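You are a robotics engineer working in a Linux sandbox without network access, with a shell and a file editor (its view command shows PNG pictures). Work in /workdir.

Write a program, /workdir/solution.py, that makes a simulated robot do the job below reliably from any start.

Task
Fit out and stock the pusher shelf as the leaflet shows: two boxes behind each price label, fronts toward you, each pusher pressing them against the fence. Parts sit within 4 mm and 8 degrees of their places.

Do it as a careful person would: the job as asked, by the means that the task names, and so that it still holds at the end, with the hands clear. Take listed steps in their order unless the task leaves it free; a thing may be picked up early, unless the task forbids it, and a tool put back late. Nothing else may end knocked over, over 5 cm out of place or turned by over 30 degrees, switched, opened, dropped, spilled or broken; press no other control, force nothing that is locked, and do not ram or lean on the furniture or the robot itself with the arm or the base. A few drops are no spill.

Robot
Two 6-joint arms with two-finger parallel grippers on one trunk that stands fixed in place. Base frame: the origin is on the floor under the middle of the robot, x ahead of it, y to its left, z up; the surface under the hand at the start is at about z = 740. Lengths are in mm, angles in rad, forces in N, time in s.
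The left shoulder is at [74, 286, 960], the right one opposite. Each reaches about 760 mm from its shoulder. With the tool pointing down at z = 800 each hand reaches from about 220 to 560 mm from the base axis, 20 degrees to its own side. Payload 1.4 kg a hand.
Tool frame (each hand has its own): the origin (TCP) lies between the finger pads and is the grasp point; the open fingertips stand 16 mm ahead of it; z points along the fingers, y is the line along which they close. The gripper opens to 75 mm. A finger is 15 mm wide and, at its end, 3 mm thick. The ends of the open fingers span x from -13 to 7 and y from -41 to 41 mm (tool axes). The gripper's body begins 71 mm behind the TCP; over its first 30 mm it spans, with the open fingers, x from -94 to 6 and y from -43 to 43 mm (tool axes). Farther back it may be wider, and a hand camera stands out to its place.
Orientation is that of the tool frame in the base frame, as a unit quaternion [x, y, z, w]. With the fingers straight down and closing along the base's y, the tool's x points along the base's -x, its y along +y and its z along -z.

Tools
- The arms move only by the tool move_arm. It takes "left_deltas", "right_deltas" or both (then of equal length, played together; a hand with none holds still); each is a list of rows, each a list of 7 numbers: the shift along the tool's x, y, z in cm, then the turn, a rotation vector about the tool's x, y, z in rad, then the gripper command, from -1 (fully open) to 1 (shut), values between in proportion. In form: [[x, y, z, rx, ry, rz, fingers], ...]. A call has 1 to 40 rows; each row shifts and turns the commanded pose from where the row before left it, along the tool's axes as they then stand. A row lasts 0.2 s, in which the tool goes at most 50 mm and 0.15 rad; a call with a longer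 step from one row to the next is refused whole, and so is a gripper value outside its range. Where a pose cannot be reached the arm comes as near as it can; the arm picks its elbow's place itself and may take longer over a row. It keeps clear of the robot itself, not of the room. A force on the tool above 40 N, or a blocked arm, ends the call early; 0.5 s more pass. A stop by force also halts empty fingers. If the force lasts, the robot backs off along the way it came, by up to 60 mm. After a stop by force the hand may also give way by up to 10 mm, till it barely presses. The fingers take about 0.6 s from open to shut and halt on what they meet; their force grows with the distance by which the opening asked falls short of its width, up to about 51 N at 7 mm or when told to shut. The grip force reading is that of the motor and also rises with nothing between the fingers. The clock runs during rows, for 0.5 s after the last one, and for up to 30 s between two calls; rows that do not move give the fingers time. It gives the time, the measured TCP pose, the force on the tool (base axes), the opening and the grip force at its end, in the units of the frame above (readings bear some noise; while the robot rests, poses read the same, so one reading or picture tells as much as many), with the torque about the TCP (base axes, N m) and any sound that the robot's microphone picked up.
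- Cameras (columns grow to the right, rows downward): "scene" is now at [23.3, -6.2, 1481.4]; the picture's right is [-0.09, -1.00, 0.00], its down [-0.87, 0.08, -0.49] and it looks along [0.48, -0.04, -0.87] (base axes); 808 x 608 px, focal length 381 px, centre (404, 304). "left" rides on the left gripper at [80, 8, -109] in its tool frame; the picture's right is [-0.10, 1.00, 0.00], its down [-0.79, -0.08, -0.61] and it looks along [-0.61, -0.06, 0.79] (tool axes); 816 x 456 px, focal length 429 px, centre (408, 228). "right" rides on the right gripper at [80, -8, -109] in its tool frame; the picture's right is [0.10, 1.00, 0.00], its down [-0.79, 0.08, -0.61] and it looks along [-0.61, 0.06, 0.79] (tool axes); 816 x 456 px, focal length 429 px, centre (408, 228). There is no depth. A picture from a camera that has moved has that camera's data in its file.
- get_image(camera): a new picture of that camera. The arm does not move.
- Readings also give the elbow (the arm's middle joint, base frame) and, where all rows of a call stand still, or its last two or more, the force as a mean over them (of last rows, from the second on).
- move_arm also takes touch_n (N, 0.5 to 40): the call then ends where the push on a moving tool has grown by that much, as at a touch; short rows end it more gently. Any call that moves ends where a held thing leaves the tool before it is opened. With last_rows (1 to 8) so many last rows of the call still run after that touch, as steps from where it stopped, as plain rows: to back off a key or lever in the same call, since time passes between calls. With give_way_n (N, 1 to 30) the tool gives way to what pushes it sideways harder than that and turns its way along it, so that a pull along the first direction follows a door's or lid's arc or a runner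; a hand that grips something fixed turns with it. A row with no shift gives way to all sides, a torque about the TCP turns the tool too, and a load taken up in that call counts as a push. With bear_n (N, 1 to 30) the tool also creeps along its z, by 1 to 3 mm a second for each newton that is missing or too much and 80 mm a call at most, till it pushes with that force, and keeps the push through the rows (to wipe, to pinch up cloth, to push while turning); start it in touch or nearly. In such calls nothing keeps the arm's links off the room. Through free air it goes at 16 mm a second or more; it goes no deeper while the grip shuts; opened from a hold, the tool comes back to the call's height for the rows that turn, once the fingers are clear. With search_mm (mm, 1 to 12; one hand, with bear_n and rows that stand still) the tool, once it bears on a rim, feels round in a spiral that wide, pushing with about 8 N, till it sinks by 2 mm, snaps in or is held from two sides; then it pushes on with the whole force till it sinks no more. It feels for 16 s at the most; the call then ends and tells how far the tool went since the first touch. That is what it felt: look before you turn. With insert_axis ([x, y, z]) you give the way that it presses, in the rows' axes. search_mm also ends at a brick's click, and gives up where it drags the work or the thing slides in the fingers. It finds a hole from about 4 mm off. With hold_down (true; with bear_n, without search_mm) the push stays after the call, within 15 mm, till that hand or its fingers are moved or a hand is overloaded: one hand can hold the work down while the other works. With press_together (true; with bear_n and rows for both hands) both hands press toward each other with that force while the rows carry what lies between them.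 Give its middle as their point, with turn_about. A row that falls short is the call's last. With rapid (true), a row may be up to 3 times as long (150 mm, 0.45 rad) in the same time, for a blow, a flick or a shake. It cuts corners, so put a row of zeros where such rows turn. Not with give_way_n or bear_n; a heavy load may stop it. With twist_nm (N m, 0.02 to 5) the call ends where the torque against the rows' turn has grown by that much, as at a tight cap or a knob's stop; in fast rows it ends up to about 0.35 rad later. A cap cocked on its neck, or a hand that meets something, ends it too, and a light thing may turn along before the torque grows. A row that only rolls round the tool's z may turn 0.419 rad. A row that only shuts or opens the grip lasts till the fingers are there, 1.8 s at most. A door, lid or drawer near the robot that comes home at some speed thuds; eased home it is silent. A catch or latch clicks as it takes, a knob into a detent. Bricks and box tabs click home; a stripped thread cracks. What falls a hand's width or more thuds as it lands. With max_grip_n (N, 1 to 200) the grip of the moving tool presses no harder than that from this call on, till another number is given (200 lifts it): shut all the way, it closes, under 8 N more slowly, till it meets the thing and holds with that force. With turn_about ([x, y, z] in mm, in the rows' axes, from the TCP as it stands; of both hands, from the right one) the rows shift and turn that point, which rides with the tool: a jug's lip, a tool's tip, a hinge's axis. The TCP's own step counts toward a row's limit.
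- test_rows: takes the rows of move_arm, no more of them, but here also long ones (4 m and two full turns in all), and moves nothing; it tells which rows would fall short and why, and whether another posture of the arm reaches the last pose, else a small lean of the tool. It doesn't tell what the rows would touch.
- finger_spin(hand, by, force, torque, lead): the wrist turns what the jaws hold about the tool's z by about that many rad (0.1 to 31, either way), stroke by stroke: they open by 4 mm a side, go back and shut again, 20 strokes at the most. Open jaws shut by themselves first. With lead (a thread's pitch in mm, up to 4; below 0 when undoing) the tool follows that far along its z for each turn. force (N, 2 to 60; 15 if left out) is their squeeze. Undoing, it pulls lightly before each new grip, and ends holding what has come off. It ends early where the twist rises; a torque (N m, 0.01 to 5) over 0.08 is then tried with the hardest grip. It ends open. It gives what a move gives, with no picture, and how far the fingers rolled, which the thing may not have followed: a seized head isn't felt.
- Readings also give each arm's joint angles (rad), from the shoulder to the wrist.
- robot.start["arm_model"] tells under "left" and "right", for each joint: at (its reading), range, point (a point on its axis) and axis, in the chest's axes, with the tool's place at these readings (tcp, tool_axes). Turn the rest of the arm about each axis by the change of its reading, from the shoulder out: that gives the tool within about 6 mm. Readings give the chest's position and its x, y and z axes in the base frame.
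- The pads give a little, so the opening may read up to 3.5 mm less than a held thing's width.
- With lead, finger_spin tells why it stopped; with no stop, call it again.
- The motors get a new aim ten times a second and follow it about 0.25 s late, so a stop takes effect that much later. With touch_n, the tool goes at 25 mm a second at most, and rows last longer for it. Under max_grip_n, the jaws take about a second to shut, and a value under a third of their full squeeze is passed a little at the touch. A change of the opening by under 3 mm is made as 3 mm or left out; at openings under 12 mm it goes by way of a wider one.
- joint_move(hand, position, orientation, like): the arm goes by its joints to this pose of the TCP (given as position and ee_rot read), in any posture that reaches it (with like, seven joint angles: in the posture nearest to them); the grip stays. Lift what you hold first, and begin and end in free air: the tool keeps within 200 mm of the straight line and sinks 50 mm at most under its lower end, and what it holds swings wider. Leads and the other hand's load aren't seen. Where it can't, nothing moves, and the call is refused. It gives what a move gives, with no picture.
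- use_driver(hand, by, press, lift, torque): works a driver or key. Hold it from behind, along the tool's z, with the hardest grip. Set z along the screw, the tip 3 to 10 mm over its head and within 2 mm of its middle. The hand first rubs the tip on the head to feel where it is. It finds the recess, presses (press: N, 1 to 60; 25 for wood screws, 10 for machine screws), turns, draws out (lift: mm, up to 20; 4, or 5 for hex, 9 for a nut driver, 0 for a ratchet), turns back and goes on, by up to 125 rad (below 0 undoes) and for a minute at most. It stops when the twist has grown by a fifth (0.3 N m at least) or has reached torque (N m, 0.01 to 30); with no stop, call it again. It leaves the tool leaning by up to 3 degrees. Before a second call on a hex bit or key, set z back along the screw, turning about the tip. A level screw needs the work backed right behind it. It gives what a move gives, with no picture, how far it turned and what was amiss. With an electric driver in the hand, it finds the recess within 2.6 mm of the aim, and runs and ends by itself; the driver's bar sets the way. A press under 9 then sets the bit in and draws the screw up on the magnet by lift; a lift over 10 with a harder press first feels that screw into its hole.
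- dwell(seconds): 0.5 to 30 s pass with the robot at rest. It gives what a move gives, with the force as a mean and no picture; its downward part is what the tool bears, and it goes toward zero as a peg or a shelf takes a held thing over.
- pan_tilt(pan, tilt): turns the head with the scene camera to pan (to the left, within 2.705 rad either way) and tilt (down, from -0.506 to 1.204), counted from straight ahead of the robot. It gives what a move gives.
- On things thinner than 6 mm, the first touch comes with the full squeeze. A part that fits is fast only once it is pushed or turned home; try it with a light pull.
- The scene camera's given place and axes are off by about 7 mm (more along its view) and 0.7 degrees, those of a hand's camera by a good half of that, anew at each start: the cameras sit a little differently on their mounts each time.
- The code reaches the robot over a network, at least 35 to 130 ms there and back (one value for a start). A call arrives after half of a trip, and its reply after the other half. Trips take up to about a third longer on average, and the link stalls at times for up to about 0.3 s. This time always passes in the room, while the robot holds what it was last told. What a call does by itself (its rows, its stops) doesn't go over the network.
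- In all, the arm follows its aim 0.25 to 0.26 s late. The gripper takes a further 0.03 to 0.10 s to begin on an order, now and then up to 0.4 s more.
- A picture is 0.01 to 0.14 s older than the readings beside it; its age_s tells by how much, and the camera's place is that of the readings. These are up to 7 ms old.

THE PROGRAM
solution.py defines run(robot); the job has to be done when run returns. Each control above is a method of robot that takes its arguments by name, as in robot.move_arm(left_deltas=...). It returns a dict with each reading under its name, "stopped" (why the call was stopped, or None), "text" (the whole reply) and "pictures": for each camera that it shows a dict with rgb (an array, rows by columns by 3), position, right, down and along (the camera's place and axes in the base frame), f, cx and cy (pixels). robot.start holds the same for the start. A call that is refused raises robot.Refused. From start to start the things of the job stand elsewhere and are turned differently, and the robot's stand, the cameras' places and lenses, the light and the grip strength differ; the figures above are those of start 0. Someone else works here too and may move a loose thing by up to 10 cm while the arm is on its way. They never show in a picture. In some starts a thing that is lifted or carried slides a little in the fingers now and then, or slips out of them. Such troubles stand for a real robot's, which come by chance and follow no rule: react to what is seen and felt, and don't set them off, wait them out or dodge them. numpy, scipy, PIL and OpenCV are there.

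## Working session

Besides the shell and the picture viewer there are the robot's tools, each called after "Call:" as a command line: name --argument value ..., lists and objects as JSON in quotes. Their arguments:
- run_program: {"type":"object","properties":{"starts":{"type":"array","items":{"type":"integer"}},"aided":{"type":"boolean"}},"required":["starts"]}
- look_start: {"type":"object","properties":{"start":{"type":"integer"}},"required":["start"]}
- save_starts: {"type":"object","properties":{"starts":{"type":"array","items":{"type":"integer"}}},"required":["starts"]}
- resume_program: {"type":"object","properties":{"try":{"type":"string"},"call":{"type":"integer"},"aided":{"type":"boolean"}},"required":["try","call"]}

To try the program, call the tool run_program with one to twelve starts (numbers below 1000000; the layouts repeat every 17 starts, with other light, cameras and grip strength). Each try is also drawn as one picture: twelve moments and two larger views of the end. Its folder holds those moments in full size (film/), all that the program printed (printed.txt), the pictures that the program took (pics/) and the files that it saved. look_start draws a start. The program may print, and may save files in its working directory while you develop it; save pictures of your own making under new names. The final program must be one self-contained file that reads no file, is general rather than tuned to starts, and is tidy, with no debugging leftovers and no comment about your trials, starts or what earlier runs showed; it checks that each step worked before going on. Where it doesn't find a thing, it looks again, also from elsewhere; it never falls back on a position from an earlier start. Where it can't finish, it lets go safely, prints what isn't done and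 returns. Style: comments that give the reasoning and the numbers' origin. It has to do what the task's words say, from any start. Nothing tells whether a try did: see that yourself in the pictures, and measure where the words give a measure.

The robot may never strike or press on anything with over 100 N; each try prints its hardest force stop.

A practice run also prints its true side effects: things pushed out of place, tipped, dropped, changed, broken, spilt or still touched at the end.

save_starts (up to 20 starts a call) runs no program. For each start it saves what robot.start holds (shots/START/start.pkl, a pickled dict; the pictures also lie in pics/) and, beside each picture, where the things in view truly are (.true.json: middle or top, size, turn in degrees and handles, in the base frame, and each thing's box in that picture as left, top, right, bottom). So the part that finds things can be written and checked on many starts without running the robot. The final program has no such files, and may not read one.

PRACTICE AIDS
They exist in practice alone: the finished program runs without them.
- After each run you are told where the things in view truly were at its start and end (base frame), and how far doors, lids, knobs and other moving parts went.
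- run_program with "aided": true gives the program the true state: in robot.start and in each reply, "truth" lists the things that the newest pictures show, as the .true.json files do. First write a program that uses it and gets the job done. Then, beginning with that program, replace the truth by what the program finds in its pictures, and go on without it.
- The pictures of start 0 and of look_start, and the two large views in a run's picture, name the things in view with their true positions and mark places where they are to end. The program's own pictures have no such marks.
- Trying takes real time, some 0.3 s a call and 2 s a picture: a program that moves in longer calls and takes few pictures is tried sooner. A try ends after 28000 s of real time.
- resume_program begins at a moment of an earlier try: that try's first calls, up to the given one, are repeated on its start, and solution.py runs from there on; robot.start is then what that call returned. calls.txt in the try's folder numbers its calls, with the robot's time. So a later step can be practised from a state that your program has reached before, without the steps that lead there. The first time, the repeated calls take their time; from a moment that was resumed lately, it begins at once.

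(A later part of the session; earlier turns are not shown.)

```bash
cd /workdir; cat src/a_geometry.py src/b_shapes.py src/d_arm.py
```

```text
"""Fit out and stock the pusher shelf.

The leaflet's steps: four dividers, the fence, the price strip, the pushers back until they lock,
a first row of boxes, a second row, and the pushers let forward against the boxes.

The parts fit with about 1 mm of play while the arms' readings are off by up to 10 mm and
6 degrees, so everything rests on matching the edges of known shapes in the pictures. The shelf
is the reference: each arm learns its own errors from looks at it.
Lengths are in mm. A pose is a 4x4 matrix; a twist is a shift followed by a rotation vector.
"""
import collections
import contextlib
import copy
import functools
import itertools

import cv2
import numpy as np
from scipy.ndimage import gaussian_filter1d, maximum_filter
from scipy.spatial import ConvexHull
from scipy.spatial.transform import Rotation

DEG = np.pi / 180
TABLE = 740.0                                   # height of the table top
SIDE = {"left": 1, "right": -1}


# ------------------------------------------------------------------ poses

def pose(p=(0, 0, 0), R=np.eye(3)):
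    p, R = np.asarray(p, float), np.asarray(R, float)
    T = np.zeros(np.broadcast_shapes(p.shape[:-1], R.shape[:-2]) + (4, 4))
    T[..., :3, :3], T[..., :3, 3], T[..., 3, 3] = R, p, 1
    return T


def shift(x=0, y=0, z=0):
    return pose(np.stack(np.broadcast_arrays(x, y, z), -1))


def turn(axis, angle):
    """Rotation about x, y or z (0, 1, 2); the angle may be an array."""
    T = pose(np.zeros(np.shape(angle) + (3,)))
    i, j = (axis + 1) % 3, (axis + 2) % 3
    T[..., i, i] = T[..., j, j] = np.cos(angle)
    T[..., j, i], T[..., i, j] = np.sin(angle), -np.sin(angle)
    return T


def inv(T):
    R = np.swapaxes(T[..., :3, :3], -1, -2)
    return pose(-(R @ T[..., :3, 3:])[..., 0], R)


def put(T, points):
    return points @ T[:3, :3].T + T[:3, 3]


def put_all(poses, points):
    return points @ np.swapaxes(poses[..., :3, :3], -1, -2) + poses[..., None, :3, 3]


def twist(v):
    return pose(v[:3], Rotation.from_rotvec(v[3:]).as_matrix())


def untwist(T):
    return np.r_[T[:3, 3], Rotation.from_matrix(T[:3, :3]).as_rotvec()]


def blend(A, B, share):
    return A @ twist(untwist(inv(A) @ B) * share)


def spread(mm, degrees):
    """Covariance of a twist from its standard deviations."""
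    return np.diag(np.r_[np.broadcast_to(mm, 3), np.broadcast_to(degrees, 3) * DEG] ** 2)


def standing(x, y, yaw, z=TABLE):
    return shift(x, y, z) @ turn(2, yaw)


def yaw_of(T):
    return np.arctan2(T[..., 1, 0], T[..., 0, 0])


DOWN = turn(1, np.pi)                           # fingers down, closing along y


# ------------------------------------------------------------------ arm kinematics
# Link lengths and ranges are those of robot.start["arm_model"], without its locked third joint.

Q_LOW = np.array([-2.58, -1.535, 0.24, -1.535, 0.035, -2.059])   # the elbow is straight at 0.24
Q_HIGH = np.array([3.01, 2.059, 3.054, 1.535, 3.106, 2.059])
UPPER_ARM, FOREARM, ELBOW_BEND = 264.0, np.hypot(245, 60), np.arctan2(60, 245)
WRIST_DROP = 74.0
TCP = np.array([44.0, 0, 166.3])                # from the wrist's last two axes, in tool axes


def links(side, q):
    """Poses of shoulder, elbow, wrist and tool for the joint angles q."""
    q = np.moveaxis(np.asarray(q, float), -1, 0)
    shoulder = shift(60, 300 * side, 960) @ turn(2, -side * q[0]) @ shift(x=20) @ turn(1, q[1])
    elbow = shoulder @ shift(z=UPPER_ARM) @ turn(1, q[2] - np.pi / 2)
    wrist = elbow @ shift(245, 0, 60) @ turn(1, q[3] - np.pi / 2)
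    tool = (wrist @ shift(z=-WRIST_DROP) @ turn(0, side * (q[4] - np.pi / 2))
            @ turn(2, side * q[5]) @ DOWN @ shift(*TCP))
    return shoulder, elbow, wrist, tool


def solve_joints(side, T):
    """Joint angles for tool poses, elbow up. Out of reach the elbow falls below its range."""
    w = (T @ np.r_[-TCP, 1])[..., :3] - [60, 300 * side, 960]
    swing = np.arctan2(w[..., 1], w[..., 0])
    M = turn(2, -swing) @ T @ DOWN
    pitch = np.arctan2(M[..., 0, 2], M[..., 2, 2])
    r = np.hypot(w[..., 0], w[..., 1]) - 20 + WRIST_DROP * np.sin(pitch)
    z = w[..., 2] + WRIST_DROP * np.cos(pitch)
    d = np.hypot(r, z)
    inner = np.clip((UPPER_ARM ** 2 + FOREARM ** 2 - d * d) / (2 * UPPER_ARM * FOREARM), -1, 1)
    bend = np.pi - np.arccos(inner)
    lift = np.arctan2(r, z) - np.arctan2(FOREARM * np.sin(bend), UPPER_ARM + FOREARM * np.cos(bend))
    elbow = bend + ELBOW_BEND - np.maximum(d - UPPER_ARM - FOREARM, 0) / 100
    return np.stack([-side * swing, lift, elbow, pitch + np.pi - lift - elbow,
                     np.pi / 2 - side * np.arcsin(np.clip(M[..., 1, 2], -1, 1)),
                     side * np.arctan2(M[..., 1, 0], M[..., 1, 1])], -1)


def joint_room(q):
    """Angle left to the nearest joint limit. A nearly straight elbow steers badly."""
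    room = np.minimum(q - Q_LOW, Q_HIGH - q)
    return np.minimum(room.min(-1), room[..., 2] - 0.25)


def gravity_torques(side, q, load):
    """Torques (N m) on the joints from estimated link masses and the load (kg) in the fingers."""
    shoulder, elbow, wrist, tool = links(side, q)
    s, e, w, t = (T[..., :3, 3] for T in (shoulder, elbow, wrist, tool))
    hand = (tool @ [-40, 0, -110, 1])[..., :3]
    masses = [(1.2, (s + e) / 2), (1.0, (e + w) / 2), (0.4, w), (0.9, hand), (load, t)]
    pivot = (wrist @ [0, 0, -WRIST_DROP, 1])[..., :3]
    joints = [(s, shoulder[..., :3, 1]), (e, shoulder[..., :3, 1]), (w, shoulder[..., :3, 1]),
              (pivot, side * wrist[..., :3, 0])]
    torques = np.zeros(np.shape(q))
    for k, (point, axis) in enumerate(joints):
        lever = sum(m * (c - point) for m, c in masses[min(k, 3):])
        torques[..., k + 1] = 9.81e-3 * (lever[..., 0] * axis[..., 1] - lever[..., 1] * axis[..., 0])
    return torques


# ------------------------------------------------------------------ shapes

def block(x, y, z):
    return np.array(list(itertools.product(x, y, z)), float)


def across(outline, y):
    """Prism from an outline in x and z."""
    return np.array([(x, side, z) for x, z in outline for side in y], float)


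class Shape:
    """A union of convex solids, each given by its corners. Faces of one tint that lie flush
    show no edge between them."""

    def __init__(self, solids, tints=None):
        planes, first, edges, tint, count = [], [], [], [], 0
        for k, corners in enumerate(solids):
            faces = ConvexHull(corners).equations
            faces = faces[np.unique(faces.round(4) + 0.0, axis=0, return_index=True)[1]]
            on = (np.abs(corners @ faces[:, :3].T + faces[:, 3]) < 1e-3).astype(int)
            edges += list(np.argwhere(np.triu(on @ on.T >= 2, 1)) + count)
            first.append(len(planes))
            planes += list(faces)
            tint += [tints[k] if tints else 0] * len(faces)
            count += len(corners)
        self.solids, self.corners = solids, np.vstack(solids)
        self.planes, self.first, self.edges, self.tint = map(np.array, (planes, first, edges, tint))
        spans = np.abs(np.diff(self.corners[self.edges], axis=1)[:, 0])
        self.lengthwise = spans[:, 0] > 0.9 * np.linalg.norm(spans, axis=1)
        self.owner = np.searchsorted(self.first, np.arange(len(planes)), "right") - 1
        self.low, self.high = self.corners.min(0), self.corners.max(0)

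    def hit(self, origin, rays):
        """How far along each ray the shape is met (inf: not at all), and on which face."""
        depth, face = np.full(len(rays), np.inf), np.zeros(len(rays), int)
        a, b = ((bound - origin) / (rays + 1e-12) for bound in (self.low - 1, self.high + 1))
        near = np.nonzero(np.minimum(a, b).max(1) < np.maximum(a, b).min(1))[0]
        if len(near):
            slope = rays[near] @ self.planes[:, :3].T + 1e-12
            reach = -(self.planes[:, :3] @ origin + self.planes[:, 3]) / slope
            inward = np.where(slope < 0, reach, -np.inf)
            enter = np.maximum.reduceat(inward, self.first, 1)
            leave = np.minimum.reduceat(np.where(slope > 0, reach, np.inf), self.first, 1)
            enter[(enter > leave) | (enter < 0)] = np.inf
            depth[near] = enter.min(1)
            face[near] = np.where(self.owner == enter.argmin(1)[:, None], inward, -np.inf).argmax(1)
        return depth, face


# The kit's measures come from fitting these shapes to close pictures from all sides.
# Shelf axes: x away from the robot, y to the left, the origin on the table.
FLOOR, DECK = 10.0, 22.0                        # heights of the slots' floor and of the lanes
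POCKET_X, POCKET_YS = 74, (163, 37, -89, -163)
FENCE_X, RIB_X = -19.2, -41.15
FENCE_FACE = FENCE_X + 1.8                      # where the boxes' fronts end up
LANES = {"rose": 100, "tea": -26, "plaster": -126}   # as the price labels read from the left
PRINTED = ("strip", *LANES)                     # the things that have a front
PUSHER_X, PUSHER_LOCK = -7.65, 134.5            # its plate at rest, and its way to the lock


def shelf_shape():
    wide, high = (-179.2, 179.2), (FLOOR, DECK)
    solids = [block((-48, 166.7), wide, (0, FLOOR)),
              block((RIB_X - 1, RIB_X + 1), (-160, 160), (FLOOR, 26.8))]
    solids += [block(x, wide, high) for x in ((-31.2, -26.4), (-12, -9.1), (156.7, 166.7))]
    solids += [block((-26.4, -12), (170.6 * s, 179.2 * s), high) for s in (-1, 1)]
    rims = [wide[1]] + [y + 9.4 * s for y in POCKET_YS for s in (1, -1)] + [wide[0]]
    solids += [block((-9.1, 156.7), rims[k:k + 2], high) for k in range(0, 10, 2)]
    tracks = [block((-7, 153.7), (y - 5.9, y + 5.9), (DECK - 1, DECK + 0.05)) for y in LANES.values()]
    return Shape(solids + tracks, [0] * len(solids) + [1] * 3)


def pusher_shape():
    angles = (np.arange(8) + 0.5) * np.pi / 4
    spring = across(np.c_[15.45 + 12.1 * np.cos(angles), 39.5 + 12.1 * np.sin(angles)], (-10, 10))
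    return Shape([block((-2.35, 2.35), (-21.4, 21.4), (23, 93.7)),
                  block((2.35, 31.35), (-15.9, 15.9), (23, 26.8)), spring], [0, 0, 1])


def slab(length, thickness, z):
    return block((-length / 2, length / 2), (-thickness / 2, thickness / 2), z)


# Loose things stand on z = 0 with their length along x; a printed front faces their -y.
SHAPES = {
    "shelf": shelf_shape(),
    "pusher": pusher_shape(),
    "leaflet": Shape([np.array([(x, y + back, z) for x in (-211, 211) for back in (0, 1)
                                for y, z in ((-84.4, 1), (66, 263))], float)]),
    "divider": Shape([slab(163, 16, (0, 12)),
                      across([(-80, 12), (80, 12), (80, 50), (66, 66), (-66, 66), (-80, 50)],
                             (-1.45, 1.45))]),
    "fence": Shape([slab(340, 12, (0, 12)), slab(340, 3.6, (12, 46))]),
    "strip": Shape([slab(328, 10.8, (0, 30))]),
    "rose": Shape([slab(118, 42, (0, 82))]),
    "tea": Shape([slab(118, 42, (0, 82))]),
    "plaster": Shape([slab(66, 40, (0, 90))]),
}

# Sections of a finger from the tip up: z, x range, y range outward from the pad's tip.
FINGER = [(14.8, (-5.6, 6.5), (0, 2.8)), (-12.1, (-29.3, 6.6), (0.8, 7.5)),
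          (-48, (-52, 6.8), (1.9, 22.3)), (-63, (-92, 6.8), (2.3, 22.5))]


def finger_solids(opening):
    solids = []
    for s in (-1, 1):
        rings = [block(x, s * (opening / 2 + np.array(y)), [z]) for z, x, y in FINGER]
        solids += [np.vstack(rings[k:k + 2]) for k in range(3)]
    return solids


def hand_solids(opening):
    """Fingers, their slides, the gripper's body, its motor and the camera on its stick."""
    half = opening / 2 + 23
    return finger_solids(opening) + [
        block((-94, 7), (-half, half), (-72, -54)), block((-94, 6), (-43, 43), (-101, -71)),
        block((-78, -10), (-34, 34), (-170, -101)), block((-10, 75), (-14, 14), (-128, -112)),
        block((68, 108), (-24, 24), (-140, -98))]


class Thing:
    """A shape at a pose T. C is the covariance of a twist in its own axes; None: it is fixed."""

    def __init__(self, kind, T, C=None, shape=None):
        self.kind, self.T, self.C, self.shape = kind, T, C, shape or SHAPES[kind]
        self.home = None                        # the step that has put it in its place
        self.inspected = False                  # whether a hand's camera has confirmed place and front


# ------------------------------------------------------------------ the arms

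class Trouble(Exception):
    """A step went wrong in a way that a fresh look and another try may mend."""


def check(condition, trouble):
    if not condition:
        raise Trouble(trouble)


class Arm:
    """One arm, steered by its true poses. Its errors are learnt with a Kalman filter: the seat of
    its base (6 numbers), joint offsets (6), sag per torque (6) and the camera's seat (6)."""

    SAG = np.array([0, 0.06, 0.12, 1.0, 1.0, 0]) * DEG          # usual values, per N m
    SCATTER = spread(0.5, 0.15)                                 # what the model leaves unexplained
    DRIFT = np.diag(np.r_[[0.4] * 3, np.zeros(6), [0.1 * DEG] * 3, np.zeros(12)] ** 2)   # with each swing

    def __init__(self, robot, name):
        self.robot, self.name, self.side = robot, name, SIDE[name]
        self.held, self.grip, self.likeness = None, None, None  # a thing, its pose in the tool, its looks
        self.gripped, self.release = 0.0, 0.0                   # the openings that hold it and let it go
        self.load = 0.0                                         # kg
        self.mishaps = collections.Counter()                    # per grip, so that retries vary
        self.strain = np.zeros(6)                               # by how much moves have fallen short
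        self.forget()
        self.take(robot.start)
        self.fingers = -1.0
        self.mount = inv(self.read) @ View(robot.start["pictures"][name]).given

    def forget(self):
        """Start from the errors that the robot's description leads one to expect."""
        self.calibrated = False
        self.x = np.r_[np.zeros(12), self.SAG, np.zeros(6)]
        self.P = np.diag(np.r_[[12] * 3, [0.7 * DEG] * 3, np.array([1, 1, 1, 3, 3, 3]) * DEG,
                               0.7 * self.SAG + 1e-5, 3, 3, 5, [0.3 * DEG] * 3] ** 2)

    def take(self, reply):
        """Note the readings. The joint angles tell the tool's turn more finely than ee_rot."""
        angles = np.delete(reply[self.name + "_joint angles"], 2)
        self.read = pose(reply[self.name + "_position"], links(self.side, angles)[3][:3, :3])
        self.q = solve_joints(self.side, self.read)
        self.opening = reply[self.name + "_gripper_width"]
        self.force = np.array(reply[self.name + "_contact_force"])
        self.text, self.stopped = reply["text"], reply["stopped"]

    def base(self, x):
        seat = shift(60, 300 * self.side, 900)
        return seat @ twist(x[:6]) @ inv(seat)

    def joint_errors(self, q, x):
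        return x[6:12] + x[12:18] * gravity_torques(self.side, q, self.load)

    def true_links(self, q, x=None):
        x = self.x if x is None else x
        return [self.base(x) @ T for T in links(self.side, q + self.joint_errors(q, x))]

    @property
    def T(self):
        """The tool's true pose."""
        return self.true_links(self.q)[3]

    @property
    def camera_seat(self):
        return self.mount @ twist(self.x[18:])

    def joints_for(self, T):
        """The readings at which the tool is truly at T."""
        q = solve_joints(self.side, inv(self.base(self.x)) @ T)
        return q - self.joint_errors(q - self.x[6:12], self.x)

    def room(self, T):
        return joint_room(self.joints_for(T))

    def solids(self):
        """Rough hulls of the whole arm, for masking it in pictures."""
        *joints, tool = self.true_links(self.q)
        ball = block(*[(-48, 48)] * 3)
        balls = [put(T, ball) for T in joints + [tool @ shift(*-TCP)]]
        return ([np.vstack(balls[k:k + 2]) for k in range(3)]
                + [put(tool, s) for s in hand_solids(self.opening)])

    # ---- learning

    def camera_model(self, q):
        """The camera's true pose at these readings, and its slopes by the error numbers."""
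        def camera(x):
            return self.true_links(q, x)[3] @ self.mount @ twist(x[18:])
        T = camera(self.x)
        return T, np.array([untwist(inv(T) @ camera(self.x + d)) for d in 1e-5 * np.eye(24)]).T * 1e5

    def look(self):
        """A hand picture, placed by what is known of the arm."""
        view = View(self.robot.get_image(camera=self.name)["pictures"][self.name])
        view.q = solve_joints(self.side, view.given @ inv(self.mount))
        view.T, slopes = self.camera_model(view.q)
        view.C = slopes @ self.P @ slopes.T + self.SCATTER
        view.expected = view.T, view.C
        tool = view.T @ inv(self.camera_seat)
        view.hidden = view.cover([put(tool, s) for s in hand_solids(self.opening)[:8]], 4)
        return view

    def learn(self, view):
        """Take over what a fit against the shelf has told about the camera's pose."""
        T0, C0 = view.expected
        gain = self.P @ self.camera_model(view.q)[1].T @ np.linalg.inv(C0)
        self.x = self.x + gain @ untwist(inv(T0) @ view.T)
        self.P = self.P - gain @ (C0 - view.C) @ gain.T

    def find_fingers(self):
        """Learn the camera's seat from the fingers' outline. Returns how well that matched."""
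        view = self.look()
        view.hidden[:] = False
        view.hidden[335:] = True                # below this row the slides join the outline
        # The fingers are the darkest thing in sight; clipping the rest removes its edges.
        view.T = self.camera_seat
        inside = view.cover(finger_solids(self.opening)) & ~view.hidden
        view.image = np.minimum(view.image, 1.7 * np.percentile(view.image[inside], 60))
        fingers = Thing("fingers", pose(), shape=Shape(finger_solids(self.opening)))
        T0, view.C = view.T, self.P[18:, 18:].copy()
        C0 = view.C
        for widths in ((20, 14, 10, 7, 5, 3), (2, 1.2, 0.7)):
            # Wide rounds only bring the outline near; the covariance must not hold them back.
            view.C = C0 * (25 if widths[0] > 2 else 1)
            match = fit(view, [fingers], [fingers], widths, outline_only=True)[0][0]
        if match > 0.45:
            C = view.C + spread(0.2, 0.05)
            gain = self.P[:, 18:] @ np.linalg.inv(C0)
            self.x = self.x + gain @ untwist(inv(T0) @ view.T)
            self.P = self.P - gain @ (C0 - C) @ gain.T
        return match

    def hold(self, thing, grip, release):
        """Note that the fingers hold a thing at this pose in the tool, and how it looks there."""
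        self.held, self.grip, self.release, self.gripped = thing, grip, release, self.opening
        self.likeness = Likeness(self.look(), self.camera_seat, thing.shape, grip, self.opening)
        note("   bias", "opening", self.opening)

    def check_grip(self, view):
        """Follow a slide of the held thing, if it is larger than the scatter of what is seen."""
        likeness, seen = self.likeness.follow(view)
        corners = self.held.shape.corners
        moved = np.linalg.norm(put(seen, corners) - put(self.grip, corners), axis=1).max()
        note("   slide", tw(seen @ inv(self.likeness.grip))[[0, 2, 4]], moved, likeness)
        if likeness > 0.3 and moved > (1.5 if self.held.kind in LANES else 0.035 * corners.max()):
            self.grip = seen
        self.held.T = self.T @ self.grip

    # ---- moving

    def rows_through(self, readings, step):
        """Rows that lead from the first reading through the others, at most `step` mm each."""
        rows, (at, *readings) = [], readings
        for T in readings:
            v = untwist(inv(at) @ T)
            n = int(max(np.linalg.norm(v[:3]) / step, np.linalg.norm(v[3:]) / 0.14)) + 1
            for k in range(n):
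                along = twist(v * k / n)[:3, :3].T @ v[:3]
                rows.append([*(along / n / 10), *(v[3:] / n), self.fingers])
            at = T
        return rows

    def play(self, rows, **options):
        rows = [[float(number) for number in row] for row in rows]
        for k in range(0, len(rows), 40):
            self.take(self.robot.move_arm(**{self.name + "_deltas": rows[k:k + 40]}, **options))
            if thing := self.held:
                thing.T = self.T @ self.grip
                if self.opening < 0.5 * self.gripped:
                    self.held, self.load = None, 0.0
                    thing.T = standing(*thing.T[:2, 3], yaw_of(thing.T))
                    thing.home, thing.inspected = None, False
                    raise Trouble(f"the {thing.kind} has slipped out of the fingers")
            if self.stopped:
                break
        return self.stopped

    def still(self, count=1):
        return [[0, 0, 0, 0, 0, 0, self.fingers]] * count

    def move(self, *poses, step=30, **options):
        """Straight moves through true poses. Returns why it stopped early, or None."""
        q = self.joints_for(np.array(poses))
        check(joint_room(q).min() > -0.02, "the way leads out of reach")
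        readings = [self.read, *links(self.side, q)[3]]
        stopped = self.play(self.rows_through(readings, step), **options)
        self.strain = np.zeros(6) if stopped else self.strain + untwist(inv(self.read) @ readings[-1])
        return stopped

    def relax(self):
        """Take back what the moves since the last `settle` have fallen short by, so that the tool
        no longer presses on what stopped it."""
        self.play(self.rows_through([self.read, self.read @ twist(-self.strain)], 10))
        self.strain = np.zeros(6)

    def swing(self, *postures):
        """Move evenly in the joints, which stays within their ranges. The arm trails its aim by a
        quarter of a second, so it waits two rows at each corner lest it cut it."""
        readings, q = [self.read], self.q
        self.P = self.P + self.DRIFT
        for goal in postures:
            between = q + (goal - q) * np.linspace(0, 1, 60)[:, None]
            T = links(self.side, between)[3]
            steps = [untwist(d) for d in inv(T[:-1]) @ T[1:]]
            rows = sum(max(np.linalg.norm(v[:3]) / 42, np.linalg.norm(v[3:]) / 0.125) for v in steps)
            n = int(rows) + 1
            readings += list(links(self.side, q + (goal - q) * np.r_[1:n + 1, n, n][:, None] / n)[3])
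            q = goal
        return self.play(self.rows_through(readings[:-2], 49)) or self.rest()

    def rest(self):
        """Wait until the tool stands still: after a swing the joints may still be catching up."""
        for _ in range(6):
            before = self.read
            if self.play(self.still()) or np.abs(self.read - before).max() < 0.5:
                break
            note("   RESTING", np.abs(self.read - before).max())
        return self.stopped

    def miss(self, T):
        """How far the tool is from T: mm and degrees."""
        v = untwist(inv(self.T) @ T)
        return np.linalg.norm(v[:3]), np.linalg.norm(v[3:]) / DEG

    def settle(self, T, mm=0.7, degrees=0.3, tries=4):
        """Friction leaves the tool short of its command; add the rest until it is there."""
        for _ in range(tries):
            if np.all(np.less(self.miss(T), (mm, degrees))) or self.move(T):
                break
        self.strain = np.zeros(6)

    def open_to(self, width, **options):
        self.fingers = float(np.clip(1 - width / 37.5, -1, 1))
        return self.play(self.still(2), **options)
```

```bash
cd /workdir; cat src/e_planning.py
```

```text
# ------------------------------------------------------------------ room to move

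TIGHT, ROOMY, WIDE = 1, 6, 14                   # clearances: the least, the wanted, and in travel


def skin(solids, gap=7):
    """Points along the edges of eight-cornered solids, and more thinly over their faces."""
    points = []
    for corners in solids:
        cube = corners.reshape(2, 2, 2, 3)
        counts = [int(np.linalg.norm(np.diff(cube, axis=k), axis=-1).max() / gap) + 1 for k in range(3)]
        index = np.indices(np.add(counts, 1)).reshape(3, -1).T
        outer = ((index == 0) | (index == counts)).sum(1)
        share = (index / counts)[(outer > 1) | ((outer == 1) & ((index % 3 == 0).sum(1) > 1))]
        weights = np.stack([1 - share, share], -1)
        points.append(np.einsum("ni,nj,nk,ijkc->nc", *weights.swapaxes(0, 1), cube))
    return np.vstack(points)


@functools.cache
def hand_points(opening):
    return skin(hand_solids(opening))


@functools.cache
def own_points(kind):
    return skin([block(*zip(s.min(0), s.max(0))) for s in SHAPES[kind].solids])


def solids_of(things):
    return [put(t.T, s) for t in things for s in t.shape.solids]


class Relief:
    """Heights of solids that stand on the table, grown by a clearance. What is clear of them
    can also rise straight up."""

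    CORNER, CELLS = np.array([-100, -850]), np.array([1100, 1700])      # a cell is 1 mm wide

    def __init__(self, solids):
        height = np.full(self.CELLS, TABLE, np.float32)
        for corners in solids:
            cells = self.cells(corners)
            low, high = cells.min(0), cells.max(0) + 1
            inside = cv2.fillConvexPoly(np.zeros(high - low, np.uint8),
                                        cv2.convexHull((cells - low)[:, ::-1].astype(np.int32)), 1) > 0
            faces = ConvexHull(corners).equations
            faces = faces[faces[:, 2] > 0.3]
            xy = self.CORNER + low + np.argwhere(inside)
            top = (-(xy @ faces[:, :2].T + faces[:, 3]) / faces[:, 2]).min(1)
            patch = height[low[0]:high[0], low[1]:high[1]]
            patch[inside] = np.maximum(patch[inside], top)
        self.heights = {c: cv2.dilate(height, np.ones((2 * c + 1,) * 2)) for c in (TIGHT, ROOMY, WIDE)}

    def cells(self, points):
        return (points[..., :2] - self.CORNER + 0.5).astype(int).clip(0, self.CELLS - 1)

    def gap(self, T, points, clearance=TIGHT):
        """For each pose, how high the lowest of its points stays above the relief."""
        P = put_all(T, points)
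        at = self.cells(P)
        return (P[..., 2] - self.heights[clearance][at[..., 0], at[..., 1]]).min(-1)


# The robot's own stand: its plate, the post of the head and the feet of the arms.
STAND = [block((-80, 160), (-425, 425), (TABLE, 895)), block((-80, 0), (-45, 45), (TABLE, 1500))]
STAND += [block((0, 125), (300 * s - 60, 300 * s + 60), (TABLE, 1000)) for s in (-1, 1)]


def detours(arm, q):
    """Postures above q by which a move can leave it or come to it."""
    T = links(arm.side, q)[3]
    out = T[:3, 3] * [1, 1, 0] - [60, 300 * arm.side, 0]
    out /= np.linalg.norm(out)
    found = [q]
    for up in (40, 90, 160):
        for back in (0, 15, 35, 60, 100, -40):
            raised = solve_joints(arm.side, pose(np.array([0, 0, up]) - back * out) @ T)
            if joint_room(raised) > 0.03:
                found.append(raised)
                break
    return found + [q - [0, angle, 0, 0, 0, 0] for angle in (0.2, 0.45)]


def route(arm, goal, points, relief):
    """Postures that take the points of hand and load to the goal posture, or None. Only near its
    two ends may the way come closer to things than the wide clearance."""
    ends = np.array([arm.true_links(q)[3] for q in (arm.q, goal)])
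    # Where the hand now is, it may well seem to touch what it has just left; it must not get deeper.
    least = min(relief.gap(ends[0], points) - 1, 0)

    def clear(a, b):
        q = a + (b - a) * np.linspace(0, 1, int(np.abs(b - a).sum() / 0.03) + 2)[:, None]
        T = arm.true_links(q)[3]
        far = np.minimum(*(np.abs((T - end)[:, :2]).dot([150, 150, 150, 1]).max(1) for end in ends)) > 25
        return (relief.gap(T, points) > (least if a is arm.q else 0)).all() and (relief.gap(T[far], points, WIDE) > (30 if arm.held else WIDE)).all()

    starts = [q for q in detours(arm, arm.q) if clear(arm.q, q)]
    goals = [q for q in detours(arm, goal) if clear(q, goal)]
    for a, b in sorted(itertools.product(starts, goals),
                       key=lambda p: np.linalg.norm(np.diff([arm.q, *p, goal], axis=0), axis=1).sum()):
        for middle in ([], [(a + b) / 2 - [0, 0.3, 0, 0, 0, 0]]):
            way = [a] + middle + [b]
            if all(map(clear, way, way[1:])):
                return [q for q, last in zip(way + [goal], [arm.q] + way) if q is not last]
    return None


def looks_at(arm, target, distances):
    """Reachable tool poses whose camera has the target in the part of its picture that the
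    fingers leave free."""
    ray = arm.mount[:3, :3] @ [0, -0.27, 0.96]
    T = np.array([pose(target) @ turn(2, yaw * DEG) @ turn(1, -tilt * DEG) @ turn(0, roll * DEG) @ DOWN
                  @ pose(-arm.mount[:3, 3] - distance * ray)
                  for yaw in range(-180, 180, 20) for tilt in (-20, 0, 15, 30)
                  for roll in (-30, -15, 0, 15, 30) for distance in distances])
    return T[arm.room(T) > 0.1]


# ------------------------------------------------------------------ choosing grips

# Ways to pinch: quarter turns from closing across the thickness, the width between the pads,
# offsets along the thing, and the height of the TCP. Fence and strip are taken high, so that the
# fingertips stay above the shelf's walls and the fingers' thick part above the dividers.
PINCHES = {
    "divider": [(0, 2.9, (0, 25, 50), 49)],
    "fence": [(0, 3.6, range(0, 100, 10), 44)],
    "strip": [(0, 10.8, range(0, 100, 15), 30)],
    "rose": [(0, 42, (0, 15, 30, 42), 66)],
    "tea": [(0, 42, (0, 15, 30, 42), 66)],
    "plaster": [(0, 40, (0, 12), 74), (1, 66, (0,), 76)],
}
PICK_PLAY = (26, 14)                            # by how much the fingers open beyond the width
RISE = 45                                       # lifts the fingertips clear of any of these things
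RELAY_COST = 6                                  # of setting a thing down on the way, as against awkward grips
TIP = 15                                        # from the TCP to the fingertips
SLANTS = tuple(s * a for a in range(10, 41, 5) for s in (-1, 1))


class Grip:
    """The tool's pose in a thing's axes as it takes hold (`take`) and once the thing lies flat
    between the pads (`T`). The two differ for a slanted pinch, which lengthens the reach: it has
    one pad over a top edge and the other fingertip against a face."""

    def __init__(self, kind, quarters, width, offset, height, tilt, slant=0):
        top = SHAPES[kind].high[2]
        self.width, self.tilt, self.slant, self.depth = width, tilt, slant, top - height + TIP - 0.55 * abs(slant)
        self.edge = turn(2, quarters * np.pi / 2) @ shift(offset, np.sign(slant) * width / 2, top)
        self.take, self.T, self.span = self.pose_at(slant), self.pose_at(0), self.span_at(slant)
        self.release = max(width + (8 if width > 20 else 4), 13)     # the gripper skips narrower ones
        self.cost = (offset / 45) ** 2 + (tilt / 30) ** 2 + abs(slant) / 2 + quarters % 2

    def span_at(self, slant):
        return (self.width + self.depth * np.sin(np.abs(slant) * DEG)) / np.cos(slant * DEG)

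    def pose_at(self, slant):
        return (self.edge @ turn(0, slant * DEG) @ shift(0, -np.sign(self.slant) * self.span_at(slant) / 2, TIP - self.depth)
                @ turn(1, -self.tilt * DEG) @ DOWN)

    def held_at(self, opening):
        """The tool's pose on the thing; the opening tells how much of a slant is left."""
        slants = np.linspace(0, self.slant, 36)
        return self.pose_at(slants[np.abs(self.span_at(slants) - opening).argmin()])


@functools.cache
def grips_for(kind, slants=(0,)):
    """`slants` are angles by which the pads may miss lying flat on the thing."""
    return [Grip(kind, quarters + half, width, offset, height, tilt, slant)
            for quarters, width, offsets, height in PINCHES[kind] for half in (0, 2)
            for offset in sorted({s * o for o in offsets for s in (-1, 1)})
            for tilt in (-30, -25, -20, -10, 0, 10, 20, 30, 40, 50) for slant in slants]


def hover(arm, T, rise):
    """Tool poses above T, and the lean (degrees) that they need to stay in reach, or inf."""
    leans = np.array([0, 6, 12, 18])
    T = T[..., None, :, :]
    above = pose(T[..., :3, 3] + [0, 0, rise], (turn(1, -leans * DEG) @ T)[..., :3, :3])
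    reached = arm.room(above) > 0.05
    first = reached.argmax(-1)
    return (np.take_along_axis(above, first[..., None, None, None], -3)[..., 0, :, :],
            np.where(reached.any(-1), leans[first], np.inf))


class Stop:
    """A pose T at which a thing is taken or left; the hand comes to it from `rise` above and
    `beyond` farther from the robot. A box is slid on from there to `end`."""

    def __init__(self, T, rise=RISE, beyond=0, cost=0.0, exact=False, end=None):
        self.T, self.rise, self.beyond, self.cost, self.exact, self.end = T, rise, beyond, cost, exact, end


def reach_costs(arm, poses, holds, rise, exact=False):
    """Cost of each tool pose on a thing (columns) at each pose of it (rows); inf where out of reach."""
    T = poses[:, None] @ np.array(holds)
    room = arm.room(T)
    cost = np.full(room.shape, np.inf)
    ok = room > 0.06
    cost[ok] = 0.15 / room[ok] + hover(arm, T[ok], rise)[1] * (1000 if exact else 0.15)
    return np.where(cost < 100, cost, np.inf)


class Planner:
    """Finds how to bring one thing to a goal among the others, by way of the table if it has to
    change hands or be turned further than a wrist can."""

    def __init__(self, arms, thing, others, ground):
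        self.arms, self.thing, self.ground = arms, thing, ground
        self.others, self.itself = Relief(others), Relief(solids_of([thing]))

    def access(self, arm, T, rise, opening):
        """Cost of the closeness to other things on the way down to T; inf if the hand touches."""
        above = hover(arm, T, rise)[0]
        way, points = np.array([blend(T, above, k) for k in (0, 0.3, 0.6, 1)]), hand_points(round(opening))
        if self.others.gap(way, points).min() < 2:
            return np.inf
        return 2 * (self.others.gap(way, points, ROOMY).min() < 10)

    def opening(self, arm, grip):
        """The widest opening with which the hand gets astride the thing, and its cost."""
        T = self.thing.T @ grip.take
        for k, play in enumerate(PICK_PLAY):
            opening = min(grip.span + play, 75)
            if self.itself.gap(T, hand_points(round(opening))) > 2:
                cost = self.access(arm, T, RISE, opening) + k
                if cost < np.inf:
                    return opening, cost
        return 0, np.inf

    def leaving(self, arm, grip, stop):
        """Cost of letting go at a stop."""
        if self.itself.gap(self.thing.T @ grip.T, hand_points(60)) < 2:
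            return np.inf
        return self.access(arm, stop.T @ grip.T, stop.rise, grip.release)

    def ways(self, grips, stops=None):
        """The cheapest (cost, arm, grip, stop) to let go at one of the stops; without stops, to
        take the thing where it is."""
        found, holds = [], [g.T if stops else g.take for g in grips]
        places = stops or [Stop(self.thing.T)]
        for arm in self.arms:
            costs = np.vstack([reach_costs(arm, s.T[None], holds, s.rise, s.exact) + s.cost for s in places])
            costs += [g.cost + arm.mishaps[g] for g in grips]
            done = set()
            for k in np.argsort(costs, None)[:np.isfinite(costs).sum()]:
                stop, grip = places[k // len(grips)], grips[k % len(grips)]
                if grip not in done and len(done) < 200:
                    extra = self.leaving(arm, grip, stop) if stops else self.opening(arm, grip)[1]
                    if extra < np.inf:
                        found.append((costs.flat[k] + extra, arm, grip, stop))
                        done.add(grip)
        return sorted(found, key=lambda way: way[0])

    def spots(self):
        """Free poses on the part of the table that is known to be there."""
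        low, high = self.ground.min(0), self.ground.max(0)
        T = standing(*np.mgrid[low[0]:high[0]:22, low[1]:high[1]:40, 0:2 * np.pi:np.pi / 8].reshape(3, -1))
        shape = self.thing.shape
        foot = block(*zip(shape.low[:2], shape.high[:2]), [0])
        rim = ConvexHull(self.ground).equations
        corners = put_all(T, foot)[..., :2]
        T = T[(corners @ rim[:, :2].T + rim[:, 2] < 0).all((1, 2))]
        base = skin([block(*zip(shape.low[:2] - 8, shape.high[:2] + 8), (0, 1))])
        return T[self.others.gap(T, base, ROOMY) > -1]

    def resting_place(self, arm, hold, wish):
        """A stop on the table near the wished pose for the thing as it is held, or None."""
        spots = np.vstack([wish[None], self.spots()])
        costs = reach_costs(arm, spots, [hold], RISE)[:, 0] + np.abs(spots - wish)[:, :2].dot([1, 1, 0, 0.02]).sum(1)
        for k in np.argsort(costs)[:min(np.isfinite(costs).sum(), 500)]:
            if self.access(arm, spots[k] @ hold, RISE, arm.release) < np.inf:
                return Stop(spots[k])
        return None

    def first_leg(self, goals, limit):
        """The cost of getting to one of the goals, and the hand, grip and stop of the first carry
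        toward it, or None. No way by the table is sought that would cost more than the limit."""
        grips = grips_for(self.thing.kind)
        takes, gives = self.ways(grips), self.ways(grips, goals)
        if not takes and self.thing.kind in LANES:
            takes = self.ways(grips_for(self.thing.kind, SLANTS))
        direct = [(a[0] + b[0], *b[1:]) for a in takes for b in gives if a[1:3] == b[1:3]]
        best = min(direct, key=lambda way: way[0], default=None)
        limit = min(limit, best[0]) if best else limit
        if takes and gives and limit > takes[0][0] + gives[0][0] + RELAY_COST:
            return self.relay(takes, gives, limit) or best
        return best

    def relay(self, takes, gives, limit):
        """The cost, hand and grip among `takes`, and the spot on the table, that best lead on to `gives`."""
        spots = self.spots()
        legs = [np.hstack([reach_costs(way[1], spots, [way[2].T], RISE) + way[0] for way in ways[:60]])
                for ways in (takes, gives)]
        # Clearance is dear to work out, so it is added only for the pair that looks best so far.
        checked = [np.zeros(leg.shape, bool) for leg in legs]
        for _ in range(1500):
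            total = legs[0].min(1) + legs[1].min(1) + RELAY_COST
            if not len(total) or total.min() >= limit:
                break
            at = total.argmin()
            pair = [leg[at].argmin() for leg in legs]
            if all(c[at, k] for c, k in zip(checked, pair)):
                return total[at], *takes[pair[0]][1:3], Stop(spots[at])
            for leg, c, k, ways in zip(legs, checked, pair, (takes, gives)):
                if not c[at, k]:
                    _, arm, grip, _ = ways[k]
                    leg[at, k] += self.access(arm, spots[at] @ grip.T, RISE, min(grip.width + PICK_PLAY[0], 75))
                    c[at, k] = True
        return None

    def shove(self, distance, overrun):
        """The hand and the two tool poses between which its shut fingers move a pusher by this
        distance along its track, or None. The fingertips reach 16 mm down its plate. The soft arm
        has to be sent beyond the mark, and springs on by up to `overrun` when the pusher gives."""
        lean, aside, roll = np.mgrid[0:51:7, -30:31:15, -105:106:35].reshape(3, -1) * DEG
        T = self.thing.T @ shift(z=78) @ turn(1, -lean) @ turn(0, aside) @ turn(2, roll) @ DOWN @ shift(z=-15)
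        points, backs, sign = hand_points(0), np.arange(6, 44, 2), np.sign(distance)
        clear = np.array([self.itself.gap(shift(-sign * b) @ T, points, ROOMY) > 0 for b in backs])
        back = backs[clear.argmax(0)]
        starts = shift(-sign * back) @ T
        ends = shift(distance + sign * ROOMY) @ starts
        # The farther back the tips have to stay, the more of a ramp the finger is to the plate's edge.
        costs = np.where(clear.any(0), back / 4 + 2 * (lean ** 2 + aside ** 2), np.inf)
        found = []
        for arm in self.arms:
            reach = costs + np.maximum(*(reach_costs(arm, P, [pose()], 35)[:, 0] for P in (starts, shift(overrun) @ ends)))
            for k in np.argsort(reach)[:min(np.isfinite(reach).sum(), 150)]:
                way = np.array([blend(starts[k], ends[k], share) for share in np.linspace(0, 1, 12)])
                if self.others.gap(way, points, ROOMY).min() > 4:
                    found.append((reach[k], arm, starts[k], ends[k]))
                    break
                if self.others.gap(way, points).min() > 1:
                    found.append((reach[k] + 5, arm, starts[k], ends[k]))
        return min(found, key=lambda way: way[0])[1:] if found else None


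def seat_goals(shelf, kind, y=0):
    """Where a part sits in the shelf. Dividers and the fence fit either way round. Each is brought
    down on the side of its seat that is away from the pushers, which stand only 3 mm from the fence."""
    x, yaws, beyond = {"divider": (POCKET_X, (0, 180), 8), "fence": (FENCE_X, (-90, 90), -14),
                       "strip": (RIB_X, (-90,), -5)}[kind]
    return [Stop(shelf.T @ standing(x, y, yaw * DEG, FLOOR), 30, beyond, exact=True) for yaw in yaws]


def lane_goals(shelf, kind, front):
    """Where a box may be lowered into its lane, to end with its front at x = front. At the end of
    the arm's reach it leans toward the robot, far less than the 24 degrees at which it would tip."""
    half, height = SHAPES[kind].high[1:]

    def at(gap, lean):
        return (shelf.T @ shift(front + gap + height * np.sin(lean * DEG), LANES[kind], DECK)
                @ turn(1, -lean * DEG) @ standing(half, 0, -np.pi / 2, 0))

    return [Stop(at(gap, lean), 64, 0, lean / 3 + gap / 10, True, at(0, 0))
            for lean in (0, 5, 10, 15) for gap in (0, 6, 17)]
```

```bash
cd /workdir; cat src/f_finding.py; cat dev/range.sh
```

```text
# ------------------------------------------------------------------ finding things

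KIT = {"strip": 1, "rose": 2, "tea": 2, "plaster": 2, "fence": 1, "divider": 4}    # plainest first
FOUND = 0.38                                    # real things rate 0.42 to 0.8, clutter up to 0.36
UNMOVED = 0.1                                   # bonus of the place at which a thing was before

# Logarithms of red and of blue over green, measured against the table's colour.
TINTS = {"grey": (0, 0), "shelf": (-0.055, 0.08), "fence": (-0.07, 0.02), "pusher": (0.66, -0.9),
         "rose": (0.19, 0.1), "tea": (-0.155, -0.21), "plaster": (-0.13, 0.17), "strip": (-0.7, -0.88)}


def tint(rgb):
    log = np.log(np.maximum(rgb, 3))
    return log[..., [0, 2]] - log[..., 1:2]


@functools.cache
def edge_samples(kind):
    """Points on a shape's edges, with the edge's direction and the normals of the two faces that
    meet there. Short edges get more than their share, since they tell where a long thing ends."""
    rows = []
    for solid in SHAPES[kind].solids:
        part = Shape([solid])
        for a, b in part.corners[part.edges]:
            faces = part.planes[np.abs(part.planes @ np.c_[np.r_[a, 1], np.r_[b, 1]]).max(1) < 1e-3, :3]
            count = int(np.sqrt(np.linalg.norm(b - a)) / 1.6)
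            rows += [(a + (b - a) * (k + 0.5) / count, b - a, *faces[:2]) for k in range(count)]
    return tuple(np.array(column, np.float32) for column in zip(*rows))


class Finder:
    """Searches a picture, of about 2 mm a pixel, for things that stand on the table."""

    def __init__(self, view):
        self.view, self.field = view, view.edge_field(0.8)
        view.hidden[[0, -1]] = view.hidden[:, [0, -1]] = True   # stands for all outside the picture
        self.grid = np.indices(view.size).T.reshape(-1, 2)
        x, y, _ = view.on_level(self.grid, TABLE).T
        ahead = (np.abs(x - 480) < 220) & (np.abs(y) < 500) & ~view.hidden.ravel()     # mostly table
        tints = tint(cv2.GaussianBlur(view.image, (0, 0), 0.8))
        tints -= np.median(tints.reshape(-1, 2)[ahead], 0)
        nearest = np.argmin([((tints - np.float32(t)) ** 2).sum(-1) for t in TINTS.values()], 0)
        self.tinted = {kind: (nearest == k) & ~view.hidden for k, kind in enumerate(TINTS)}
        self.tinted["divider"] = self.tinted["leaflet"] = nearest <= 2

    def lookup(self, image, uv):
        u, v = np.moveaxis((uv + 0.5).astype(int).clip(0, self.view.size - 1), -1, 0)
        return image[v, u]

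    def colour_share(self, kind, poses, taken):
        """How much of a thing has its colour at each pose. Dividers are as grey as the table; for
        them the table beside the foot is looked at too, which rules out the table's edge and legs."""
        across, up = {"fence": ([0], [0.6]), "divider": ([-2.5, 0, 2.5], [0, 1])}.get(kind, ([-0.6, 0.6], [1]))
        points = block(np.linspace(-0.9, 0.9, 7), across, up) * SHAPES[kind].high
        uv = self.view.pixels(put_all(poses, points))
        shown = ~self.lookup(self.view.hidden, uv)
        right = self.lookup(self.tinted[kind] | (taken & (kind == "divider")), uv)
        return (right & shown).sum(1) / np.maximum(shown.sum(1), 0.7 * len(points))

    def edge_share(self, kind, poses, taken):
        """How well a thing's edges show at each pose, leaving out the pixels already taken."""
        X, along, *faces = edge_samples(kind)
        M = (inv(self.view.T) @ poses).astype(np.float32)
        P, along = put_all(M, X), along @ np.swapaxes(M[:, :3, :3], 1, 2)
        eye = inv(M)[:, :3, 3]
        facing = np.maximum(*(eye @ n.T - (n * X).sum(1) for n in faces)) > 0
        flat = P[..., :2] / np.maximum(P[..., 2:], 1)
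        uv, tangent = self.view.centre + self.view.f * flat, along[..., :2] - flat * along[..., 2:]
        strength = -(self.lookup(self.field, uv) * doubled(tangent)).sum(-1) / ((tangent ** 2).sum(-1) + 1)
        counted = facing & ~self.lookup(taken, uv)
        return (strength * counted).sum(1) / np.maximum(counted.sum(1), 0.7 * facing.sum(1))

    def proposals(self, kind, taken, inside):
        """Poses at which an edge in the picture is the middle of one of the thing's top edges."""
        shape = SHAPES[kind]
        near = cv2.dilate(self.tinted[kind].astype(np.uint8), np.ones((5, 5))) > 0
        at = self.grid[((np.linalg.norm(self.field, axis=2) > 0.3) & near & ~taken).ravel()]
        angle = np.arctan2(*self.lookup(self.field, at).T[::-1]) / 2
        a, b = (self.view.on_level(at + k * np.c_[-np.sin(angle), np.cos(angle)], TABLE + shape.high[2])
                for k in (0, 1))
        lines = standing(a[:, 0], a[:, 1], np.arctan2(*(b - a).T[1::-1]) % np.pi - np.pi)[inside(a)]
        sides = shape.corners[shape.corners[:, 2] == shape.high[2], 1]
        offsets = (sides.min(), sides.max()) if np.ptp(sides) > 5 else [sides.mean()]
        return np.vstack([lines @ turn(2, k * 3.5 / shape.high[0]) @ shift(y=-offset)
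                          for k in range(-3, 4) for offset in offsets])

    def rate(self, thing, known, taken):
        """Fit a thing to the picture, and rate it by its edges and its colour."""
        view, camera = self.view, (self.view.T, self.view.C)
        thing.C, view.C = spread((6, 3, 0), (0, 0, 3)), spread(0.3, 0.05)
        match = fit(view, [thing], known + [thing], (2, 1.2, 0.7))[0][0]
        view.T, view.C = camera
        edges, colour = (share(thing.kind, thing.T[None], taken)[0] for share in (self.edge_share, self.colour_share))
        return np.sqrt(max(match * edges * colour, 0))

    def search(self, kind, known, inside, earlier=()):
        """The rating of the best place for one more thing of this kind, and the thing there.
        `inside` tells at which points it may stand. One of the `earlier` things may come back,
        with a bonus for being where it was."""
        view, tips = self.view, np.outer([-1, 1], [SHAPES[kind].high[0], 0, 0])
        taken = view.hidden | view.cover(solids_of(known), 1)
        poses = self.proposals(kind, taken, inside)
        colours = self.colour_share(kind, poses, taken)
        poses, colours = poses[colours > 0.4], colours[colours > 0.4]
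        scores = colours ** 2 * np.concatenate([self.edge_share(kind, part, taken)
                                                for part in np.array_split(poses, len(poses) // 3000 + 1)])
        found = [(self.rate(Thing(kind, old.T), known, taken) + UNMOVED, old) for old in earlier]
        for _ in range(min(len(poses), 6)):
            thing = Thing(kind, poses[scores.argmax()])
            scores[np.abs(put_all(poses, tips) - put(thing.T, tips)).max((1, 2)) < 9] = -1
            found.append((self.rate(thing, known, taken), thing))
        return max(found, key=lambda rated: rated[0], default=(0.0, None))

    def shelf(self):
        """The shelf, from its three orange pushers, or None. A wooden floor has their colour too."""
        _, _, stats, centres = cv2.connectedComponentsWithStats(
            cv2.morphologyEx(self.tinted["pusher"].astype(np.uint8), cv2.MORPH_OPEN, np.ones((5, 5))))
        points = self.view.on_level(centres[1:][np.argsort(-stats[1:, cv2.CC_STAT_AREA])], TABLE + 58)
        points = points[(np.abs(points[:, :2] - [480, 0]) < [230, 450]).all(1)][:12]
        ys = np.array(list(LANES.values()))
        for left, middle, right in itertools.permutations(points, 3):
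            T = standing(*middle[:2], np.arctan2(*(left - right)[1::-1]) - np.pi / 2) @ shift(-PUSHER_X, -ys[1])
            if np.abs(put(T, block([PUSHER_X], ys, [58])) - [left, middle, right]).max() < 12:
                shelf = Thing("shelf", T)
                if locate(self.view, shelf, [shelf], 12, 3)[0] > 0.45:
                    return Thing("shelf", shelf.T)
        return None

    def pusher_travel(self, rest):
        """How far back a pusher stands from its pose at rest, or None if it is hidden. Seen from
        the front, the top of its plate is the last orange along its track."""
        travels = np.arange(-10, PUSHER_LOCK + 20)
        tops = put_all(rest @ shift(travels), block([0], (-10, 0, 10), [SHAPES["pusher"].high[2]]))
        orange = self.lookup(self.tinted["pusher"], self.view.pixels(tops)).mean(1) > 0.5
        return float(np.clip(travels[orange].max() - 3, 0, PUSHER_LOCK)) if orange.sum() > 1 else None


def facing(view, thing, things):
    """1 if the thing's front is where its pose has it, -1 if opposite, 0 if this picture can't tell."""
    def shown(points):
        points = put(thing.T, points)
        uv = view.pixels(points)
        seen = view.shows(uv) & (view.cast(uv, things)[0] > put(inv(view.T), points)[:, 2] - 2)
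        return sample(view.image, uv), seen

    if thing.kind == "strip":
        # Three white labels lie on its green front, one before each lane. They fade at a glancing angle.
        eye = put(inv(thing.T), view.T[:3, 3])
        side = np.sign(eye[1])
        x = side * (np.array(list(LANES.values()))[:, None] + np.linspace(-16, 16, 9)).ravel()
        (label, a), (green, b) = (shown(block(x + d, [side * thing.shape.high[1]], (10, 14, 18))) for d in (0, side * 50))
        if abs(eye[1]) < 0.3 * np.linalg.norm(eye) or (a & b).sum() < 20:
            return 0
        whiter = (tint(label) - tint(green))[a & b, 1].mean()
        return -side if whiter > 0.3 else side if whiter < 0.1 else 0
    # The name on a box's lid is printed 3.5 mm behind the middle, in letters 7 to 10 mm high.
    x = np.linspace(-0.65, 0.65, 40) * thing.shape.high[0]
    (back, a), (front, b) = (shown(block(x, s * np.arange(2.5, 8), [thing.shape.high[2]])) for s in (1, -1))
    if (a & b).sum() < 60:
        return 0
    darker = np.log(front[a & b].mean() / back[a & b].mean())
    return np.sign(darker) if abs(darker) > 0.06 else 0


def seating(view, thing, things, rim):
    """1 if a part sits in the seat that its pose gives, -1 if an end is still up on the rim (the
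    pose then follows it), 0 if this picture can't tell."""
    seat, camera, results = thing.T, (view.T, view.C), []
    for a, b in itertools.product((0, rim), repeat=2):
        view.T, view.C = camera
        thing.T = seat @ shift(z=(a + b) / 2) @ turn(1, (a - b) / (2 * thing.shape.high[0]))
        thing.C = spread((2, 0.7, 0.7), (1, 0.2, 0.3))
        match, count = fit(view, [thing], things, (2, 1.2, 0.7))
        results.append((match[0] * (count[0] > 60), thing.T))
    view.T, view.C = camera
    seated, raised = results[0], max(results[1:], key=lambda r: r[0])
    note("   seating", np.array([r[0] for r in results]))
    sure = abs(seated[0] - raised[0]) > 0.08 and max(seated[0], raised[0]) > 0.45
    thing.T = raised[1] if sure and raised[0] > seated[0] else seat
    return np.sign(seated[0] - raised[0]) * sure


class World:
    """What is known of the things on the table."""

    def __init__(self, finder):
        self.shelf = finder.shelf()
        check(self.shelf, "the shelf is not in sight")
        self.pushers, self.parts = {lane: Thing("pusher", self.pusher_at(lane, 0)) for lane in LANES}, []
        rating, self.leaflet = finder.search("leaflet", [self.shelf], lambda p: self.within(p, 250, 550, 300))
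        check(rating > FOUND, "the leaflet is not in sight")
        self.ground = put(self.shelf.T, self.shelf.shape.corners)[:, :2]    # points known to lie on the table

    @property
    def things(self):
        return [self.shelf, self.leaflet, *self.pushers.values(), *self.parts]

    def solids(self, without=None):
        return STAND + solids_of(t for t in self.things if t is not without)

    def within(self, points, near, far, aside):
        x, y, _ = put(inv(self.shelf.T), points).T
        return (near < x) & (x < far) & (np.abs(y) < aside)

    def travel(self, lane):
        """How far a lane's pusher stands back from its rest."""
        return (inv(self.shelf.T) @ self.pushers[lane].T)[0, 3] - PUSHER_X

    def pusher_at(self, lane, travel):
        return self.shelf.T @ shift(PUSHER_X + travel, LANES[lane])

    def boxes_in(self, lane):
        """The boxes that stand in a lane, from the back to the front."""
        return sorted((t for t in self.parts if t.home and t.kind == lane), key=lambda t: -t.T[0, 3])

    def close_up(self, lane):
        """Move a lane's boxes as far forward as its pusher must have pushed them."""
        limit = PUSHER_X + self.travel(lane) + SHAPES["pusher"].low[0]
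        for box in self.boxes_in(lane):
            x, y = (inv(self.shelf.T) @ box.T)[:2, 3]
            if x > limit - box.shape.high[1]:
                x = limit - box.shape.high[1]
                box.T = self.shelf.T @ standing(x, y, -np.pi / 2, DECK)
            limit = x - box.shape.high[1]

    def missing(self):
        return list((collections.Counter(KIT) - collections.Counter(t.kind for t in self.parts)).elements())

    def refine(self, view, used, wanted=None, reach=9):
        """Fit the camera and these things together, the wanted one after a search within `reach`.
        Returns each thing's match and number of points."""
        before = {t: t.T for t in used}
        if wanted:
            locate(view, wanted, self.things, reach, reach / 2.5)
            before[wanted] = wanted.T if reach > 9 else before[wanted]
        for t in used:
            t.C = (None if t is self.shelf else spread((1.5, 0.3, 0), 0) if t.kind == "pusher" else
                   spread(1, (1.5, 0.3, 0.5)) if t.home else
                   spread((4, 4, 0), (0, 0, 2)) / (9 if t.inspected and t is not wanted else 1))
        found = dict(zip(used, zip(*fit(view, used, self.things, expected=before))))
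        for t, (match, count) in found.items():
            if t.kind == "pusher" or match < 0.34 or count < 30:
                t.T = before[t]
        return found

    def find_missing(self, finder, earlier=()):
        """Search a picture for the parts that are not accounted for."""
        for kind in self.missing():
            rating, thing = finder.search(kind, self.things, lambda p: self.within(p, -260, 320, 640),
                                          [t for t in earlier if t.kind == kind and t not in self.parts])
            note("   found", kind, rating, thing in earlier)
            if rating > FOUND:
                self.parts.append(thing)

    def check_front(self, view, thing):
        """Turn a thing's pose round if its print shows it to be wrong. Returns what `facing` does."""
        sign = facing(view, thing, self.things) if thing.kind in PRINTED else 1
        if sign < 0:
            thing.T = thing.T @ turn(2, np.pi)
        return sign

    def survey(self, finder):
        """Bring everything up to date from a picture of the head camera."""
        earlier, self.parts = [t for t in self.parts if not t.home], [t for t in self.parts if t.home]
        aim_camera(finder.view, [self.shelf, self.leaflet], self.things + earlier, 12, [0], 2)
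        for lane, pusher in self.pushers.items():
            travel = finder.pusher_travel(self.pusher_at(lane, 0))
            if travel is not None:
                pusher.T = self.pusher_at(lane, PUSHER_LOCK if travel > PUSHER_LOCK - 8 else travel * (travel > 8))
            self.close_up(lane)
        self.find_missing(finder, earlier)
        self.refine(finder.view, self.things)
        # What this picture doesn't show is still in the way until a closer look says otherwise.
        for thing in earlier:
            if thing not in self.parts and thing.kind in self.missing():
                thing.inspected = False
                self.parts.append(thing)

    def note_ground(self, thing):
        ground = np.vstack([self.ground, put(thing.T, thing.shape.corners)[:, :2]])
        self.ground = ground[ConvexHull(ground).vertices]
f () 
{ 
    awk -v a=$2 -v b=$3 '{n=substr($1,2)+0} n>=a && n<=b' runs/$1/log.txt | sed 's/ sh0.*corr/ corr/; s/\[.stops so.*//' | cut -c1-170
}
```

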